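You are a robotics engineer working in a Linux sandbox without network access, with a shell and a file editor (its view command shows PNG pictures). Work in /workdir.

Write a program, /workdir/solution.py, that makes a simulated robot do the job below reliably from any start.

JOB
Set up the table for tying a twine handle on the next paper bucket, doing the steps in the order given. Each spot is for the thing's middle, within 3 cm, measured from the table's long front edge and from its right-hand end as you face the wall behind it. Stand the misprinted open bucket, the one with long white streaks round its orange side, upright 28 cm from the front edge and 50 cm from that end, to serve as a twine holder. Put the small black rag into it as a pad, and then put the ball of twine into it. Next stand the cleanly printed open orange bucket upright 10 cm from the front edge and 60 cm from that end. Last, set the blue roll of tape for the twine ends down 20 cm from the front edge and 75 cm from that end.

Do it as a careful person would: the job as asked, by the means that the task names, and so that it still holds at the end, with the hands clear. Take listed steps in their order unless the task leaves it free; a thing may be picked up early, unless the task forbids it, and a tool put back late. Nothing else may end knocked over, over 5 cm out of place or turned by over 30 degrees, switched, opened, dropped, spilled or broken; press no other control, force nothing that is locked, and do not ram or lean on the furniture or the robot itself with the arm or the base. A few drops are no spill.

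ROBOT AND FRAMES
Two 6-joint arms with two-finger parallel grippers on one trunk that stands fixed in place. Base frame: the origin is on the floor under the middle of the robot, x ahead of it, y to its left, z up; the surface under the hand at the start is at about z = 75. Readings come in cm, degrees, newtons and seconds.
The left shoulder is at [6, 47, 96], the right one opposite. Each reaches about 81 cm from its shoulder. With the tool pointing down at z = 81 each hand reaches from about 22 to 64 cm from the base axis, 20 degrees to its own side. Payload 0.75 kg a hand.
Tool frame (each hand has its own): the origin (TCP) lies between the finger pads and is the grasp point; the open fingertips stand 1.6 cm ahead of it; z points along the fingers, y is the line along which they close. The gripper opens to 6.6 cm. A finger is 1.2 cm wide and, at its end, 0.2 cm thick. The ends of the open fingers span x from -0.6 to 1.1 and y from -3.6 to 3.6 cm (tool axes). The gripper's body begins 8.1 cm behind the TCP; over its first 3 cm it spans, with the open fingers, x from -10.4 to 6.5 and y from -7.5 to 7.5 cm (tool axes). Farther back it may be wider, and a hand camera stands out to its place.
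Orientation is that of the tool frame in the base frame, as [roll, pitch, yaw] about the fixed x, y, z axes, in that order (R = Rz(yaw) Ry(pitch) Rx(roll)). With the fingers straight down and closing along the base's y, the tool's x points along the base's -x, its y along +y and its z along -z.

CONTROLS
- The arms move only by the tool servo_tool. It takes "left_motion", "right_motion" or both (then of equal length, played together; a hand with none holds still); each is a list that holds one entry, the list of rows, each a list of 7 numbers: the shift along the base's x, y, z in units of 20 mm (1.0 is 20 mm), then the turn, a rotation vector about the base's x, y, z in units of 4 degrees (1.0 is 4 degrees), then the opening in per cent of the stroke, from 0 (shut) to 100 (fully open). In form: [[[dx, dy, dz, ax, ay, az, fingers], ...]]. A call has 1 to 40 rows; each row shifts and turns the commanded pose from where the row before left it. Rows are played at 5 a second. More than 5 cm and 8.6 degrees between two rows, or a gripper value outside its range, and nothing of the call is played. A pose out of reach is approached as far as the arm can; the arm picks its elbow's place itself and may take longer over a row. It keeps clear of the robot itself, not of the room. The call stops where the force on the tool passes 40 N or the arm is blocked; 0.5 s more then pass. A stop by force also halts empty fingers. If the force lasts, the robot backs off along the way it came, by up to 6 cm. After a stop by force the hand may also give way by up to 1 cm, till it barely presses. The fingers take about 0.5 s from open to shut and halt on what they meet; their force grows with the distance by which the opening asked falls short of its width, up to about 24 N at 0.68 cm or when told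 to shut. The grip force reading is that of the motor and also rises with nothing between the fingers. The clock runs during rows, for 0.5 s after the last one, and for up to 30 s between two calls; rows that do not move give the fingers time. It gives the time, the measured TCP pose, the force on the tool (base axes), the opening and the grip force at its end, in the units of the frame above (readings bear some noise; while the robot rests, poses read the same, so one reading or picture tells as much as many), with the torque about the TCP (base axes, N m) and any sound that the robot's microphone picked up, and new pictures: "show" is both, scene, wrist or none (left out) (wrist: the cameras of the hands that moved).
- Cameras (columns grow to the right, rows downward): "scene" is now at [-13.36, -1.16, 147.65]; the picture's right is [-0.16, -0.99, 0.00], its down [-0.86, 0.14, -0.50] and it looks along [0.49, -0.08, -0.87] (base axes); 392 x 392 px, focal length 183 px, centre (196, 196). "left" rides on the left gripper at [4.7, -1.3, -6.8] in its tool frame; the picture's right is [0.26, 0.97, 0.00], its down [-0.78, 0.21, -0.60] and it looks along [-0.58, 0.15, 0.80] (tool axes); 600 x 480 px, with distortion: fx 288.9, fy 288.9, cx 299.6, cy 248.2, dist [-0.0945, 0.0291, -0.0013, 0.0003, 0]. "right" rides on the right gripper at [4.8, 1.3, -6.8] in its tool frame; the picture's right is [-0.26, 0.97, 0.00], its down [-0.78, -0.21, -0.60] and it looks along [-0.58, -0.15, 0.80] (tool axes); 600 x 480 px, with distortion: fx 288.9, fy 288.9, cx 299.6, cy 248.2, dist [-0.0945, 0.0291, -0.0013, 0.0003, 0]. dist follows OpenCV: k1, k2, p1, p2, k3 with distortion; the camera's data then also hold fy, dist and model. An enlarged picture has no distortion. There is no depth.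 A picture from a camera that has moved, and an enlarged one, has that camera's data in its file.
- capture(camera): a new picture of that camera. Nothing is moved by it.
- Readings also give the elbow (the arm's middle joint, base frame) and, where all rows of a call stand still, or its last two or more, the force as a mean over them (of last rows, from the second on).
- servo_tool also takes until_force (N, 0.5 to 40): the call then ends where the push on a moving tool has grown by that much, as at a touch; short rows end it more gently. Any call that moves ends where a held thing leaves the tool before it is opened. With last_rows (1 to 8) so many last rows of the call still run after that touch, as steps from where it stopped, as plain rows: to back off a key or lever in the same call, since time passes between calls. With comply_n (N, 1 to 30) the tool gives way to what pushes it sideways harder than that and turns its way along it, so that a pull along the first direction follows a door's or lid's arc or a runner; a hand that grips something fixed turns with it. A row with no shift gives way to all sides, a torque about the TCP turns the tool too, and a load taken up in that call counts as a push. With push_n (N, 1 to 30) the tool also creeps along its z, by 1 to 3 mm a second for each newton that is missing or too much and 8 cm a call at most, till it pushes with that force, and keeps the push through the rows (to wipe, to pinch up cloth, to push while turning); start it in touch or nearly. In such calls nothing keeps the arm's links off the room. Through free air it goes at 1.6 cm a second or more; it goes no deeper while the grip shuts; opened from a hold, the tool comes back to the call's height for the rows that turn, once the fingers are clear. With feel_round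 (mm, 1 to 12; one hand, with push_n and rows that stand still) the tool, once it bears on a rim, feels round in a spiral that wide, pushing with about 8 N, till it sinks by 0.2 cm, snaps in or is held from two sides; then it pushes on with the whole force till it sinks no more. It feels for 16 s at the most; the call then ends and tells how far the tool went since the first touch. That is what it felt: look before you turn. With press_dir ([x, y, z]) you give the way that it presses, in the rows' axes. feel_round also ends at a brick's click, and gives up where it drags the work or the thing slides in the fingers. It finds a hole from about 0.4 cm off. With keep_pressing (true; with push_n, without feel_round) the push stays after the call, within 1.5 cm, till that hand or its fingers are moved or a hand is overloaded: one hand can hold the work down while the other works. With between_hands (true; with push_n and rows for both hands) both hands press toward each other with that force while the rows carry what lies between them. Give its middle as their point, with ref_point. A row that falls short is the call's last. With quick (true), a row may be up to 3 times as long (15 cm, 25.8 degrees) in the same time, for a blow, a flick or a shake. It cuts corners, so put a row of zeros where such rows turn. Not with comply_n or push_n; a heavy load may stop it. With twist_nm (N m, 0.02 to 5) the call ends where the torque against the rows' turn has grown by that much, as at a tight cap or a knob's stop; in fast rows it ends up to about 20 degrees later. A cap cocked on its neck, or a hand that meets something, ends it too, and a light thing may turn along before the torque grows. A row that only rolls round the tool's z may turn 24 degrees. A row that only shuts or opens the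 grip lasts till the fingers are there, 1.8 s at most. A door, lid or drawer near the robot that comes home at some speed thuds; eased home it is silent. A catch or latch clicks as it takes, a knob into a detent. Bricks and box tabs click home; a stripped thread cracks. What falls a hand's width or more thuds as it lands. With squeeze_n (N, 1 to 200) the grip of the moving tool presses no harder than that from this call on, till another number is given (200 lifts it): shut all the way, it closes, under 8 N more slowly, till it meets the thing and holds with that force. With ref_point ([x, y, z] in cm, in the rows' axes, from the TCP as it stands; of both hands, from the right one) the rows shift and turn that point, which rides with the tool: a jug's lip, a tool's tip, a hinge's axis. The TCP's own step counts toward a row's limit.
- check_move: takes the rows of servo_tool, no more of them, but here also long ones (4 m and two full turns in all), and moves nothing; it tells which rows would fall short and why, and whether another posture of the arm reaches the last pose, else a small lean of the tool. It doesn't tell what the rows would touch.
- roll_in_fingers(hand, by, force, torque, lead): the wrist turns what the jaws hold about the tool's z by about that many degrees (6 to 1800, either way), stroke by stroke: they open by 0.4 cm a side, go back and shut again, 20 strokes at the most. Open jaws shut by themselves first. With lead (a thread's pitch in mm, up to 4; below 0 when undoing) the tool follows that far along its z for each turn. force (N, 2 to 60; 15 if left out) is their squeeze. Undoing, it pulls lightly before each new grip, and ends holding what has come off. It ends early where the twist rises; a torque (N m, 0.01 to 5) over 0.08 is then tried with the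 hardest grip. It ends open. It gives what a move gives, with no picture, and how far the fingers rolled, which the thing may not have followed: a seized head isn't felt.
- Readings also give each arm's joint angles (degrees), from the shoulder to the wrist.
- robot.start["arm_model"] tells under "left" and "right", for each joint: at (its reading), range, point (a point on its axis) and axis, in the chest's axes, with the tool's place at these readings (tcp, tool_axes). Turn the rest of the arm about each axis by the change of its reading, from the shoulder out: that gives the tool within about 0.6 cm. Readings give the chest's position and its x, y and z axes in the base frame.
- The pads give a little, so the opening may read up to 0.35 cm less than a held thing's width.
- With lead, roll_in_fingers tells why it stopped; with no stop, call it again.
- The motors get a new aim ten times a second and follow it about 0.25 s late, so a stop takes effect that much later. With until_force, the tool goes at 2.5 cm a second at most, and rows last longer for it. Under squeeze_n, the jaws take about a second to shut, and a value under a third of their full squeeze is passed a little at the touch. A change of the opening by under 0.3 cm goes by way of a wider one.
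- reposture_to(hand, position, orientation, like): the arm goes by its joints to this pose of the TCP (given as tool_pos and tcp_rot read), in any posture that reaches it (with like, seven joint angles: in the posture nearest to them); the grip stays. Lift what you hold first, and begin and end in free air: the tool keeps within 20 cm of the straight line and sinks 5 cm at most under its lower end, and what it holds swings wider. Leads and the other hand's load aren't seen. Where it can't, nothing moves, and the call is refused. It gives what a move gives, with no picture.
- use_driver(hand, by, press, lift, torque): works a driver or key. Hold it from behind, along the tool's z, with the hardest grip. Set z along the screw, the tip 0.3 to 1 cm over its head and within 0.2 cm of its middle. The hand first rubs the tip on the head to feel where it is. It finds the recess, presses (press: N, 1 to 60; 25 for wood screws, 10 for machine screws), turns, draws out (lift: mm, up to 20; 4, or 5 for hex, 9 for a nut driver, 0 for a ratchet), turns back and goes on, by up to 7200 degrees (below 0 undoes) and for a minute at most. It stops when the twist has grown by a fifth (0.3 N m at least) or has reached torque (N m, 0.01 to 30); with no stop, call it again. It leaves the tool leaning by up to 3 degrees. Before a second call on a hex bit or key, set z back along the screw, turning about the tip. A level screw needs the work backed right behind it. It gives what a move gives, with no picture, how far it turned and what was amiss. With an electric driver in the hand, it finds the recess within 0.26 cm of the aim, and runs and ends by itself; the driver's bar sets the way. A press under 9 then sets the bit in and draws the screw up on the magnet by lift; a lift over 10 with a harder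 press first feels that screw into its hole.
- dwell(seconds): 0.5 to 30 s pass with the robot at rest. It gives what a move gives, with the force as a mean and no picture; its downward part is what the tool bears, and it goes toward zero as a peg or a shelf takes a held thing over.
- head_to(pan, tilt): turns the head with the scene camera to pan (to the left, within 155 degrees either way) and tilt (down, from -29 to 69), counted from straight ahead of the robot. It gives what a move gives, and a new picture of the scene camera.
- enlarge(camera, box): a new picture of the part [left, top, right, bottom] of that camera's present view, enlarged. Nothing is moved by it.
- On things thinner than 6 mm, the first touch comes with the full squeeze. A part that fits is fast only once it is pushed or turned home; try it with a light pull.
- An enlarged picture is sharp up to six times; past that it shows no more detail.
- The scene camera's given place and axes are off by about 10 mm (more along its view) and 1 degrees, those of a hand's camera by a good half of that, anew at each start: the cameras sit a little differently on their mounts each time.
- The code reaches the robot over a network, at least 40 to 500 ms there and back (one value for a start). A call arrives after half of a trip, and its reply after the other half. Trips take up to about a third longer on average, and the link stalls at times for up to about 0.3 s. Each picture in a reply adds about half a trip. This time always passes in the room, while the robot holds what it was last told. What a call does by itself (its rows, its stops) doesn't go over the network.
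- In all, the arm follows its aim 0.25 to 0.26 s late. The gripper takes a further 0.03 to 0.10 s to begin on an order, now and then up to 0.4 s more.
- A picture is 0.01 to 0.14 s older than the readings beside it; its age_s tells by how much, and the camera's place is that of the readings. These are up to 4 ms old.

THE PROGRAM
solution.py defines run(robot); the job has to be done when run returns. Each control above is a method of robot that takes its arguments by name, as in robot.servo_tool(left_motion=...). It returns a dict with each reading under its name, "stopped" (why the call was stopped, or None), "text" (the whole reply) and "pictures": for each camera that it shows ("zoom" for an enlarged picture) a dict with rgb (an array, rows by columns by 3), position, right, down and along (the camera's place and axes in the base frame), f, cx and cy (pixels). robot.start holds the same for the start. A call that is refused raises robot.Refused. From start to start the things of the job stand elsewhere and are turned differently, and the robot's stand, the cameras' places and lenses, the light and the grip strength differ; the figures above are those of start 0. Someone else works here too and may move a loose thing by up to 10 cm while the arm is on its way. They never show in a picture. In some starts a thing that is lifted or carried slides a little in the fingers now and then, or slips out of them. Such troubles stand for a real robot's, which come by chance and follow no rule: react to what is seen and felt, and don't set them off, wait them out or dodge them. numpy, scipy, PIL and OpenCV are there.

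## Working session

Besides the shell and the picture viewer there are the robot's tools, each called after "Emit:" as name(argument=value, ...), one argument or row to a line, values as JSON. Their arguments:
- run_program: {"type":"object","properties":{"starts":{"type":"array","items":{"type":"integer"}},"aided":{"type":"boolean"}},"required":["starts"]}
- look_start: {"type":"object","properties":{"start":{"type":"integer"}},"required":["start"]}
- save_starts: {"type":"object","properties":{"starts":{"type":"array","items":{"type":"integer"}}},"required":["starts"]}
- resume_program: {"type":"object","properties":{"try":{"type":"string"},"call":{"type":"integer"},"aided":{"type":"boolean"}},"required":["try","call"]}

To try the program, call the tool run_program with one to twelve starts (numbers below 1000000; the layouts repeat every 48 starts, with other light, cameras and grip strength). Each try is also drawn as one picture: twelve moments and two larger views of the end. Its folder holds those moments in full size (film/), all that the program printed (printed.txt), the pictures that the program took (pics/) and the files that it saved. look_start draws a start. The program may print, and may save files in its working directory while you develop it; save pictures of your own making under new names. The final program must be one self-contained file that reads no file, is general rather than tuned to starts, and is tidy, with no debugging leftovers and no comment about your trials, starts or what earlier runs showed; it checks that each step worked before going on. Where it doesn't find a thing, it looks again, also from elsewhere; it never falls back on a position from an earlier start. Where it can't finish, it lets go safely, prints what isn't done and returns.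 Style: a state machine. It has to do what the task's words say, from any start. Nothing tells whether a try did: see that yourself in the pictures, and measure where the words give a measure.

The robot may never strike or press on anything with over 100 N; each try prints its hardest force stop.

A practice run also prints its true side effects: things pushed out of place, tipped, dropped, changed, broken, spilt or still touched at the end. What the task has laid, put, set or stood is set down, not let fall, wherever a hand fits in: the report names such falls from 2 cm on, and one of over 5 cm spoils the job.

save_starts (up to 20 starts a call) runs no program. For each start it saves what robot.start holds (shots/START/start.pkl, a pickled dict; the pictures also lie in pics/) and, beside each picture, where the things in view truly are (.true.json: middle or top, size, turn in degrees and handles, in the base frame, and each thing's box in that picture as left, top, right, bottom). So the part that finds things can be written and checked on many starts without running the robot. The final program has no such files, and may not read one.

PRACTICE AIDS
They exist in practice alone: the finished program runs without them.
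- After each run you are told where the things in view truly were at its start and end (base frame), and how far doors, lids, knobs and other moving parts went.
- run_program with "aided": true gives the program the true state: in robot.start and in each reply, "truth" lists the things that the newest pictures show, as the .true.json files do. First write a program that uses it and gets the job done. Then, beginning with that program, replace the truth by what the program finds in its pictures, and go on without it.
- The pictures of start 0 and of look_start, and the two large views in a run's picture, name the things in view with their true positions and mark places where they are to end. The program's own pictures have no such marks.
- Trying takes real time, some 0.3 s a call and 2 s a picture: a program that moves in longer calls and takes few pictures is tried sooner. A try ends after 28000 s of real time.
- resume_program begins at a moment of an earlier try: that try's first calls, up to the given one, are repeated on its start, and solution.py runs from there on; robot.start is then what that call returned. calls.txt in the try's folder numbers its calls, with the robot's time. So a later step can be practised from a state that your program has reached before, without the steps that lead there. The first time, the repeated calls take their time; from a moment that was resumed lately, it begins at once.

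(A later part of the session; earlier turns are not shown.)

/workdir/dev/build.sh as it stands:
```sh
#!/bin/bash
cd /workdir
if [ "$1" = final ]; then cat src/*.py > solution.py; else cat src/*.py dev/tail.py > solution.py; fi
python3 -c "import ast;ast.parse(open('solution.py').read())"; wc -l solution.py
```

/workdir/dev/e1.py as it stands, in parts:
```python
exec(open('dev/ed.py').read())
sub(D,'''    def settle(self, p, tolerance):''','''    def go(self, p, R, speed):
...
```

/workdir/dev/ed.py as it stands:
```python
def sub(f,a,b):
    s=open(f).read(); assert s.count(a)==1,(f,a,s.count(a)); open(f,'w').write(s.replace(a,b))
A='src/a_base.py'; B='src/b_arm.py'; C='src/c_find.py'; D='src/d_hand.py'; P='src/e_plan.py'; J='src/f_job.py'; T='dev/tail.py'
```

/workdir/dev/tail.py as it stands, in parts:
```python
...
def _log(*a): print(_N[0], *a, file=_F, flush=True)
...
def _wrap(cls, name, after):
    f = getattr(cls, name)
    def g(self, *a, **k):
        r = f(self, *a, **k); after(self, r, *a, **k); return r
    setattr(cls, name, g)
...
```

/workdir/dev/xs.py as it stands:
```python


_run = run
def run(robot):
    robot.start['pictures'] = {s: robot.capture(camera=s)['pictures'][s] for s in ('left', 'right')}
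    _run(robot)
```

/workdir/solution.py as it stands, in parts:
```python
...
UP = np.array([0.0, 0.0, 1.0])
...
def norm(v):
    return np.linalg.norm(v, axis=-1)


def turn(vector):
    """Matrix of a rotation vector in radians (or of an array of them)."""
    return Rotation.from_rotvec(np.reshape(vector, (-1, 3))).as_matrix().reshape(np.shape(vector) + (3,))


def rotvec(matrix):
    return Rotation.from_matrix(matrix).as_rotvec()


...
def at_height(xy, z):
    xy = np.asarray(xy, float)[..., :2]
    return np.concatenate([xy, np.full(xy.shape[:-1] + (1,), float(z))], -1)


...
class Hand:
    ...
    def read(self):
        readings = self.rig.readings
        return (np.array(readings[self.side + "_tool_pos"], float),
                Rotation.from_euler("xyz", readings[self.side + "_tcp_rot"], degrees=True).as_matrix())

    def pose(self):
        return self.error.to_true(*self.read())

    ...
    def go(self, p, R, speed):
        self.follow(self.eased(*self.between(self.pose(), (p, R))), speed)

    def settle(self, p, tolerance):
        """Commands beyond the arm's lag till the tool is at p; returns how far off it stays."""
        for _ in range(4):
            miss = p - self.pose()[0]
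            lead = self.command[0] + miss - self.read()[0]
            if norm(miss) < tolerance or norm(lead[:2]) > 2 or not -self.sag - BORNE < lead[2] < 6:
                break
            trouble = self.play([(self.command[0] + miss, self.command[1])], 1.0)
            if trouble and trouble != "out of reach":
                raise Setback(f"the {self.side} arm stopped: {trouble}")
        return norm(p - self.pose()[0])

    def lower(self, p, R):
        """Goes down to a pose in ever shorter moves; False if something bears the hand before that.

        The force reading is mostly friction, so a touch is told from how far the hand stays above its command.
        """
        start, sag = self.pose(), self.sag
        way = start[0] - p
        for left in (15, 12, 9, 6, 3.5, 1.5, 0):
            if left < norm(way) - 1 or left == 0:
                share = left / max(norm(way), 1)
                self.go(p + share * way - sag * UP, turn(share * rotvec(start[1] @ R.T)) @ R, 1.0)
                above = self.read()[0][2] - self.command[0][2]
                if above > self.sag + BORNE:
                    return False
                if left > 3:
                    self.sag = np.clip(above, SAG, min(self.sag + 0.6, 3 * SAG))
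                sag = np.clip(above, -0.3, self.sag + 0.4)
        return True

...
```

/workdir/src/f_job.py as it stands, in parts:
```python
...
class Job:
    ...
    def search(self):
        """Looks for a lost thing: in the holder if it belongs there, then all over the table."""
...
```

Emit:
resume_program(
  try="039_start1108",
  call=80,
  aided=true,
)

```text
start 1108: the program ran to its end; ended at 639 s after 207 calls; force stops 0; side effects: none; picture: runs/041_start1108/film.png
truly, at the start (base frame, cm): misprinted bucket middle [29.0, -7.0, 82.2], turned -90.0 degrees; work table middle [56.4, 61.4, 37.5], turned -90.0 degrees; rag middle [60.3, -33.0, 76.3], its own corners [[58.6, -28.6, 76.4], [61.0, -38.3, 76.4], [60.5, -37.6, 75.3], [58.1, -28.0, 75.3]], 33% lying open; ball of twine middle [51.3, 8.1, 78.6], turned 75.0 degrees; blank bucket middle [34.4, 13.3, 82.2], turned 13.0 degrees; masking tape middle [55.4, 24.9, 76.2], turned -164.0 degrees; finished bucket middle [37.0, 47.9, 96.1], turned 60.0 degrees; finished bucket middle [37.0, 47.9, 95.2], turned 50.0 degrees; finished bucket middle [37.0, 47.9, 94.3], turned 70.0 degrees; finished bucket middle [37.0, 47.9, 93.5], turned 40.0 degrees; twine length middle [35.1, -21.6, 75.1]; finished bucket middle [37.0, 47.9, 92.6], turned 80.0 degrees; finished bucket middle [37.0, 47.9, 91.7], turned 60.0 degrees; finished bucket middle [37.0, 47.9, 90.8], turned 30.0 degrees; twine length middle [33.2, -29.3, 76.7]; twine length middle [38.3, -26.6, 76.8]
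truly, at the end (base frame, cm): misprinted bucket middle [47.8, -8.7, 82.2], turned -89.0 degrees; work table middle [56.4, 61.4, 37.5], turned -90.0 degrees; rag middle [48.9, -8.0, 77.2], its own corners [[44.9, -10.9, 77.3], [53.6, -5.8, 77.9], [53.2, -4.8, 76.3], [45.2, -11.1, 76.1]], 38% lying open; ball of twine middle [45.7, 4.0, 78.6], turned 72.0 degrees; blank bucket middle [31.7, 26.5, 82.2], turned 12.0 degrees; masking tape middle [55.4, 24.9, 76.2], turned -164.0 degrees; finished bucket middle [37.0, 47.9, 96.1], turned 60.0 degrees; finished bucket middle [37.0, 47.9, 95.2], turned 50.0 degrees; finished bucket middle [37.0, 47.9, 94.3], turned 70.0 degrees; finished bucket middle [37.0, 47.9, 93.5], turned 40.0 degrees; finished bucket middle [37.0, 47.9, 92.6], turned 80.0 degrees; finished bucket middle [37.0, 47.9, 91.7], turned 60.0 degrees; finished bucket middle [37.0, 47.9, 90.8], turned 30.0 degrees; finished bucket middle [37.0, 47.9, 90.0], turned 70.0 degrees; finished bucket middle [37.0, 47.9, 89.1], turned 50.0 degrees; twine length middle [35.6, -38.6, 76.9]
The misprinted bucket stands 0.6 cm from its spot.
The rag is nowhere to be seen.
The rag is in the holder.
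The clean bucket is in the way of the ball of twine.
Setback: the hand did not get down to the ball of twine.
Setback: the hand did not get down to the ball of twine.
Setback: the hand did not get down to the ball of twine.
Setback: the hand did not get down to the ball of twine.
Setback: the hand did not get down to the ball of twine.
Setback: the hand did not get down to the ball of twine.
Setback: the hand did not get down to the ball of twine.
Setback: the hand did not get down to the ball of twine.
Not done: the ball of twine is not in its place.
Not done: the clean bucket is not in its place.
Not done: the tape is not in its place.
```

```bash
cd /workdir; grep -B13 -A1 "SETBACK" runs/041_start1108/dev.txt | grep -v "STATE\|find\|look" | cut -c1-140 | head -48
```

```text
60    plan ball of twine right 453 None 14.8s
61   r p[36.12  1.6  94.15] ln30 yw-45 lag[-0.28 -0.33 -0.34] F[-7.3, -20.4, -3.0] w6.58 t306.2   
63   r p[40.28  2.8  86.44] ln30 yw-45 lag[-0.53 -0.3  -0.26] F[-5.6, -10.3, 3.1] w6.58 t308.8   
65   r p[40.88  2.6  83.81] ln30 yw-44 lag[-0.57 -0.5  -0.43] F[-11.1, -18.5, 4.1] w6.58 t310.7   
66   r p[41.95  3.05 83.23] ln30 yw-44 lag[-0.64 -0.38 -0.3 ] F[-11.3, -16.3, 3.9] w6.58 t312.0   
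67    MOVED ball of twine [45.6, 3.8, 78.6] 66 [46.0, 4.1, 78.6]
67   r p[42.82  3.72 82.84] ln31 yw-45 lag[-0.63  0.03  0.53] F[-11.4, -17.6, 7.6] w6.6 t313.2   
67 SETBACK the hand did not get down to the ball of twine
--
78    plan ball of twine right 453 None 14.3s
79   r p[36.26  1.59 94.07] ln30 yw-45 lag[-0.14 -0.51 -0.4 ] F[-8.1, -20.6, -3.2] w6.58 t347.7   
81   r p[40.39  2.69 86.32] ln30 yw-45 lag[-0.52 -0.5  -0.38] F[-10.7, -17.9, 1.7] w6.58 t350.2   
83   r p[40.98  2.65 83.85] ln30 yw-44 lag[-0.52 -0.39 -0.4 ] F[-6.7, -9.4, 2.7] w6.58 t352.1   
84   r p[42.09  3.1  83.26] ln30 yw-45 lag[-0.52 -0.31 -0.26] F[-8.1, -11.3, 4.1] w6.58 t353.3   
85    MOVED ball of twine [45.7, 3.9, 78.6] 84 [46.0, 4.1, 78.6]
85   r p[42.89  3.6  82.83] ln31 yw-45 lag[-0.55 -0.09  0.56] F[-12.2, -16.9, 8.2] w6.6 t354.5   
85 SETBACK the hand did not get down to the ball of twine
--
97    plan ball of twine left 406 [28.4  0.2] 15.0s
98   l p[41.39  8.24 96.13] ln14 yw-74 lag[-0.63  0.85 -0.07] F[-12.2, 14.0, -2.7] w6.6 t390.1   
100   l p[43.    6.65 87.74] ln15 yw-75 lag[-0.58  0.69  0.23] F[-4.1, 5.9, 3.7] w6.6 t392.6   
102   l p[43.01  6.45 85.27] ln15 yw-74 lag[-0.63  0.6   0.33] F[0.4, -1.2, 5.2] w6.6 t394.8   
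103   l p[43.33  6.21 83.35] ln15 yw-75 lag[-0.75  0.94 -0.01] F[-7.8, 9.3, 2.7] w6.6 t396.2   
104   l p[43.59  5.76 82.22] ln15 yw-75 lag[-0.83  0.93 -0.08] F[-13.7, 15.1, 2.8] w6.6 t397.6   
104 SETBACK the hand did not get down to the ball of twine
--
125    plan ball of twine left 366 [28.4  0.2] 13.9s
126   l p[43.89 11.73 95.34] ln23 yw-104 lag[-0.73  0.78 -0.14] F[-15.4, 12.4, -1.8] w6.6 t467.4   
128   l p[43.92  8.46 87.08] ln23 yw-105 lag[-0.85  0.75 -0.08] F[-15.5, 13.0, 1.7] w6.6 t470.0   
130   l p[43.53  8.09 84.75] ln23 yw-105 lag[-0.71  0.77  0.11] F[-7.5, 6.9, 4.4] w6.6 t471.9   
131   l p[43.68  7.28 83.38] ln23 yw-105 lag[-0.91  0.86  0.  ] F[-14.5, 13.2, 2.8] w6.6 t473.3   
132   l p[44.11  6.63 82.39] ln23 yw-105 lag[-0.75  0.89  0.21] F[-13.3, 12.8, 3.9] w6.6 t474.7   
132 SETBACK the hand did not get down to the ball of twine
--
141    plan ball of twine left 451 [30.4  0.2] 12.8s
142   l p[39.55 10.09 95.44] ln22 yw-44 lag[-0.88  0.86 -0.04] F[-12.0, 12.8, -1.6] w6.6 t504.8   
144   l p[41.72  7.69 87.06] ln22 yw-45 lag[-1.02  0.81 -0.11] F[-13.2, 12.3, 2.3] w6.6 t507.4   
146   l p[41.89  7.59 84.63] ln22 yw-45 lag[-0.86  0.85  0.1 ] F[-8.7, 9.5, 3.7] w6.6 t509.4   
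147   l p[42.65  6.78 83.33] ln22 yw-45 lag[-0.84  0.84 -0.01] F[-12.1, 11.9, 2.5] w6.6 t510.8   
148   l p[43.22  6.22 82.24] ln23 yw-45 lag[-0.83  0.87  0.04] F[-12.1, 14.7, 1.1] w6.6 t512.2   
148 SETBACK the hand did not get down to the ball of twine
--
157    plan ball of twine left 93 [28.4  0.2] 12.5s
158   l p[43.97 12.28 95.15] ln21 yw60 lag[-0.79  0.85 -0.13] F[-14.9, 12.8, -1.4] w6.6 t541.7   
160   l p[44.07  8.99 86.85] ln21 yw61 lag[-0.82  0.9  -0.13] F[-14.0, 12.1, 2.0] w6.6 t544.2   
162   l p[43.65  8.73 84.39] ln20 yw61 lag[-0.75  0.85  0.09] F[-8.7, 7.8, 4.2] w6.6 t546.1   
163   l p[43.99  7.69 83.15] ln21 yw61 lag[-0.74  0.87  0.01] F[-15.9, 13.0, 1.8] w6.6 t547.5   
164    MOVED ball of twine [45.5, 3.9, 78.6] 163 [45.8, 3.7, 78.7]
```

```bash
cd /workdir; cat > /tmp/e5.py <<'EOF'
exec(open('dev/ed.py').read())
sub(D, "norm(lead[:2]) > 2 or", "norm(lead[:2]) > 3.2 or")
sub(D, '''                self.go(p + share * way - sag * UP, turn(share * rotvec(start[1] @ R.T)) @ R, 1.0)
''', '''                lead = at_height(np.clip(self.command[0] - self.read()[0], -1.1, 1.1), -sag)
                self.go(p + share * way + lead, turn(share * rotvec(start[1] @ R.T)) @ R, 1.0)
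''')
sub(D, '''        """Goes down to a pose in ever shorter moves; False if something bears the hand before that.
''', '''        """Goes down to a pose in ever shorter moves, each led by the last one's lag; False if borne before that.
''')
EOF
python3 /tmp/e5.py; cat >> dev/tail.py <<'EOF'
_wrap(Hand, 'lower', lambda self, r, p, R: _log('   LOWERED', r, self.pose()[0] - p))
EOF
dev/build.sh; cat dev/xs.py >> solution.py
```

```text
1781 solution.py
```

Emit:
resume_program(
  try="039_start1108",
  call=80,
  aided=true,
)

```text
start 1108: the program ran to its end; ended at 448 s after 147 calls; force stops 0; side effects: none; picture: runs/042_start1108/film.png
truly, at the start (base frame, cm): misprinted bucket middle [29.0, -7.0, 82.2], turned -90.0 degrees; work table middle [56.4, 61.4, 37.5], turned -90.0 degrees; rag middle [60.3, -33.0, 76.3], its own corners [[58.6, -28.6, 76.4], [61.0, -38.3, 76.4], [60.5, -37.6, 75.3], [58.1, -28.0, 75.3]], 33% lying open; ball of twine middle [51.3, 8.1, 78.6], turned 75.0 degrees; blank bucket middle [34.4, 13.3, 82.2], turned 13.0 degrees; masking tape middle [55.4, 24.9, 76.2], turned -164.0 degrees; finished bucket middle [37.0, 47.9, 96.1], turned 60.0 degrees; finished bucket middle [37.0, 47.9, 95.2], turned 50.0 degrees; finished bucket middle [37.0, 47.9, 94.3], turned 70.0 degrees; finished bucket middle [37.0, 47.9, 93.5], turned 40.0 degrees; twine length middle [35.1, -21.6, 75.1]; finished bucket middle [37.0, 47.9, 92.6], turned 80.0 degrees; finished bucket middle [37.0, 47.9, 91.7], turned 60.0 degrees; finished bucket middle [37.0, 47.9, 90.8], turned 30.0 degrees; twine length middle [33.2, -29.3, 76.7]; twine length middle [38.3, -26.6, 76.8]
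truly, at the end (base frame, cm): misprinted bucket middle [47.5, -8.3, 82.2], turned -88.0 degrees; work table middle [56.4, 61.4, 37.5], turned -90.0 degrees; rag middle [48.7, -8.1, 77.0], its own corners [[44.6, -10.6, 77.2], [53.1, -5.4, 78.1], [52.9, -4.7, 76.2], [45.4, -11.6, 76.1]], 38% lying open; ball of twine middle [45.0, -5.8, 80.0], turned 110.0 degrees; blank bucket middle [30.2, 2.2, 82.2], turned 15.0 degrees; masking tape middle [40.5, 16.8, 76.2], turned 138.0 degrees; finished bucket middle [37.0, 47.9, 96.1], turned 60.0 degrees; finished bucket middle [37.0, 47.9, 95.2], turned 50.0 degrees; finished bucket middle [37.0, 47.9, 94.3], turned 70.0 degrees; finished bucket middle [37.0, 47.9, 93.5], turned 40.0 degrees; finished bucket middle [37.0, 47.9, 92.6], turned 80.0 degrees; finished bucket middle [37.0, 47.9, 91.7], turned 60.0 degrees; finished bucket middle [37.0, 47.9, 90.8], turned 30.0 degrees; finished bucket middle [37.0, 47.9, 90.0], turned 70.0 degrees; finished bucket middle [37.0, 47.9, 89.1], turned 50.0 degrees; finished bucket middle [37.0, 47.9, 88.2], turned 90.0 degrees
The misprinted bucket stands 0.8 cm from its spot.
The rag is nowhere to be seen.
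The rag is in the holder.
The clean bucket is in the way of the ball of twine.
The ball of twine is in the holder.
The clean bucket stands 0.6 cm from its spot.
The tape stands 0.0 cm from its spot.
The table is set up.
```

```bash
cd /workdir; grep -E "LOWERED|STATE (take|put)|plan " runs/042_start1108/dev.txt | cut -c1-120; awk '/STATE take ball/,/STATE choose/' runs/042_start1108/dev.txt | cut -c1-150 | head -34
```

```text
6    plan misprinted bucket right 241 [47.9 -7.8] 1.0s
38    plan clean bucket left 38 [31.6 24.2] 22.0s
42 STATE take clean bucket {'at': 42, 'centre': [34.4, 13.3, 82.2], 'tilt': 0}
45    LOWERED True [-0.01  0.   -0.02]
54 STATE put clean bucket {'at': 54, 'centre': [31.4, 24.6, 83.7], 'tilt': 1}
55    LOWERED True [0.09 0.05 0.09]
61    plan ball of twine right 453 None 15.9s
65 STATE take ball of twine {'at': 65, 'centre': [45.6, 3.8, 78.6], 'tilt': 0}
68    LOWERED True [0.03 0.06 0.37]
79 STATE put ball of twine {'at': 79, 'centre': [46.0, -6.3, 94.3], 'tilt': 20}
85    LOWERED True [-0.08 -0.07 -0.04]
97    plan clean bucket left 24 [29.9  2.2] 1.0s
101 STATE take clean bucket {'at': 101, 'centre': [32.2, 24.2, 82.2], 'tilt': 0}
104    LOWERED True [-0.   -0.05  0.1 ]
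113 STATE put clean bucket {'at': 113, 'centre': [29.8, 3.0, 84.4], 'tilt': 2}
115    LOWERED True [-0.02 -0.01  0.13]
121    plan tape left 171 [39.9 17.2] 0.9s
125 STATE take tape {'at': 123, 'centre': [55.4, 24.9, 76.2], 'tilt': 0}
128    LOWERED True [0.08 0.07 0.01]
135 STATE put tape {'at': 123, 'centre': [55.4, 24.9, 76.2], 'tilt': 0}
137    LOWERED True [0.1  0.02 0.1 ]
65 STATE take ball of twine {'at': 65, 'centre': [45.6, 3.8, 78.6], 'tilt': 0}
66   r p[41.41  2.98 83.71] ln30 yw-44 lag[-0.61 -0.49 -0.42] F[-10.4, -19.2, 2.0] w6.58 t315.2   
67   r p[42.69  3.49 83.14] ln30 yw-45 lag[-0.58 -0.39 -0.34] F[-6.1, -8.1, 2.9] w6.58 t316.6   
68   r p[43.53  3.76 82.3 ] ln31 yw-44 lag[-0.6  -0.33 -0.01] F[-11.7, -17.9, 6.2] w6.6 t317.8   
68    LOWERED True [0.03 0.06 0.37]
69    MOVED ball of twine [45.6, 3.7, 78.6] 68 [45.8, 3.9, 78.6]
69   r p[43.76  3.97 82.14] ln31 yw-44 lag[-0.62 -0.14  0.72] F[-14.0, -19.3, 9.5] w6.6 t318.8   
70   r p[43.95  4.13 81.93] ln31 yw-44 lag[-0.46  0.22  1.25] F[-0.2, 6.0, 11.6] w6.6 t319.8   
71   r p[44.05  4.11 81.54] ln32 yw-44 lag[-0.2   0.54  1.38] F[9.5, 20.3, 10.1] w6.6 t320.7   
72   r p[43.84  3.75 81.43] ln32 yw-44 lag[-0.16  0.52  1.39] F[9.3, 19.2, 10.1] w6.6 t321.7   
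73    MOVED ball of twine [45.9, 3.9, 78.3] 72 [45.7, 3.6, 78.2]
73   r p[43.87  3.79 81.55] ln32 yw-44 lag[-0.13  0.56  1.51] F[4.8, 11.1, 10.5] w5.46 t323.1 HELD[-0.33 -0.59  3.76] z78.2 tl5 {'squeeze_n': 200} 
74   r p[43.27  2.77 81.91] ln31 yw-44 lag[-0.68 -1.03 -3.26] F[-1.6, -3.1, -10.1] w5.46 t325.2 HELD[-0.13 -0.58  3.88] z78.4 tl2  
75   r p[44.04  4.09 85.78] ln32 yw-44 lag[-0.44 -0.67 -1.49] F[-10.0, -18.5, -3.8] w5.46 t326.6 HELD[-0.13 -0.58  3.86] z82.3 tl3  
76   r p[43.95  4.07 84.63] ln32 yw-44 lag[-0.38 -0.41 -0.91] F[5.5, 11.0, 2.1] w5.46 t327.8 HELD[-0.21 -0.66  3.8 ] z81.2 tl3  
76 STATE carry ball of twine {'at': 76, 'centre': [45.7, 3.8, 81.2], 'tilt': 3}
77   r p[43.91  3.98 99.99] ln36 yw-42 lag[-0.03 -0.07 -3.12] F[12.0, 23.2, -0.4] w5.46 t331.5 HELD[ 0.04 -0.63  3.92] z96.5 tl7  
78   r p[45.71 -6.25 97.92] ln13 yw0 lag[-0.22  0.02 -1.73] F[10.5, 10.4, 0.8] w5.46 t336.7 HELD[-0.21 -0.88  3.51] z94.3 tl20  
79   look r innov[0.17 0.11 0.03] [ 0.02 -0.07 -0.09]
79    find misprinted bucket: True [47.3 -8.2]  err[-0.5  0.5] at79 z82.2 tilt0
79 STATE put ball of twine {'at': 79, 'centre': [46.0, -6.3, 94.3], 'tilt': 20}
80   r p[45.88 -6.34 95.71] ln13 yw0 lag[-0.23 -0.16 -0.64] F[10.5, 9.1, 5.3] w5.46 t338.6 HELD[-0.12 -0.99  3.58] z92.0 tl20  
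81   r p[45.96 -6.19 94.07] ln14 yw0 lag[-0.21 -0.13 -0.17] F[3.9, 3.7, 4.3] w5.46 t340.0 HELD[-0.11 -1.06  3.53] z90.4 tl19  
82   r p[45.84 -6.19 91.2 ] ln14 yw1 lag[-0.35 -0.06  0.1 ] F[4.1, 4.7, 4.7] w5.46 t341.7 HELD[-0.21 -1.07  3.45] z87.6 tl18  
83   r p[45.97 -6.33 88.42] ln14 yw0 lag[-0.4  -0.08  0.08] F[3.8, 3.9, 5.5] w5.46 t343.3 HELD[-0.17 -1.04  3.48] z84.8 tl18  
84   r p[46.03 -6.29 86.41] ln15 yw0 lag[-0.4  -0.04  0.06] F[2.4, 2.7, 5.2] w5.46 t344.7 HELD[-0.22 -1.01  3.48] z82.8 tl18  
85   r p[45.95 -6.43 84.88] ln15 yw1 lag[-0.51 -0.11  0.  ] F[-0.4, 0.3, 3.2] w5.46 t345.9 HELD[-0.19 -1.05  3.44] z81.3 tl18  
85    LOWERED True [-0.08 -0.07 -0.04]
86   r p[45.7  -6.67 84.85] ln14 yw0 lag[-0.77 -0.32 -1.05] F[-13.0, -10.5, -3.4] w5.46 t347.1 HELD[-0.3  -1.    3.52] z81.2 tl19  
86    before release {'at': 86, 'centre': [46.1, -6.8, 81.2], 'tilt': 19}
87    MOVED misprinted bucket [47.8, -8.7, 82.2] 86 [47.5, -8.3, 82.2]
87   r p[45.71 -6.69 84.88] ln14 yw0 lag[-0.76 -0.34 -1.02] F[-10.7, -8.3, -3.3] w6.6 t348.4  {'squeeze_n': 200} 
88   r p[45.64 -6.85 85.4 ] ln13 yw0 lag[-0.86 -0.47 -2.32] F[-5.0, -3.4, -7.8] w6.6 t349.6   
89   r p[45.77 -6.72 86.29] ln13 yw-0 lag[-0.82 -0.47 -2.71] F[-2.5, -1.8, -8.4] w6.6 t350.8   
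```

```bash
cd /workdir; dev/build.sh; python3 -c "
print([48*(60+i)+l for i,l in enumerate((3,4,6,8,10,12,15,16,17,19,21,22))])
print([48*(80+i)+l for i,l in enumerate((0,1,7,13,18,23,24,25,27,28,30,31))])"
cat > dev/sum.py <<'EOF'
import sys,glob,re,numpy as np
for d in sorted(glob.glob(f'/workdir/runs/{sys.argv[1]}_*')):
    L=open(d+'/dev.txt').read().split('\n'); out=[]; st=''
    for l in L:
        m=re.search(r'STATE (take|put) (\w+)',l)
        if m: st=m[1][0]+m[2][:1].upper()
        m=re.search(r'LOWERED (\w+) \[(.*)\]',l)
        if m:
            v=np.array(m[2].split(),float); out.append(f"{st}{'' if m[1]=='True' else '!'}{np.hypot(*v[:2]):.1f}/{v[2]:.1f}")
    print(d.split('start')[1],' '.join(out))
EOF
```

```text
1781 solution.py
[2883, 2932, 2982, 3032, 3082, 3132, 3183, 3232, 3281, 3331, 3381, 3430]
[3840, 3889, 3943, 3997, 4050, 4103, 4152, 4201, 4251, 4300, 4350, 4399]
```

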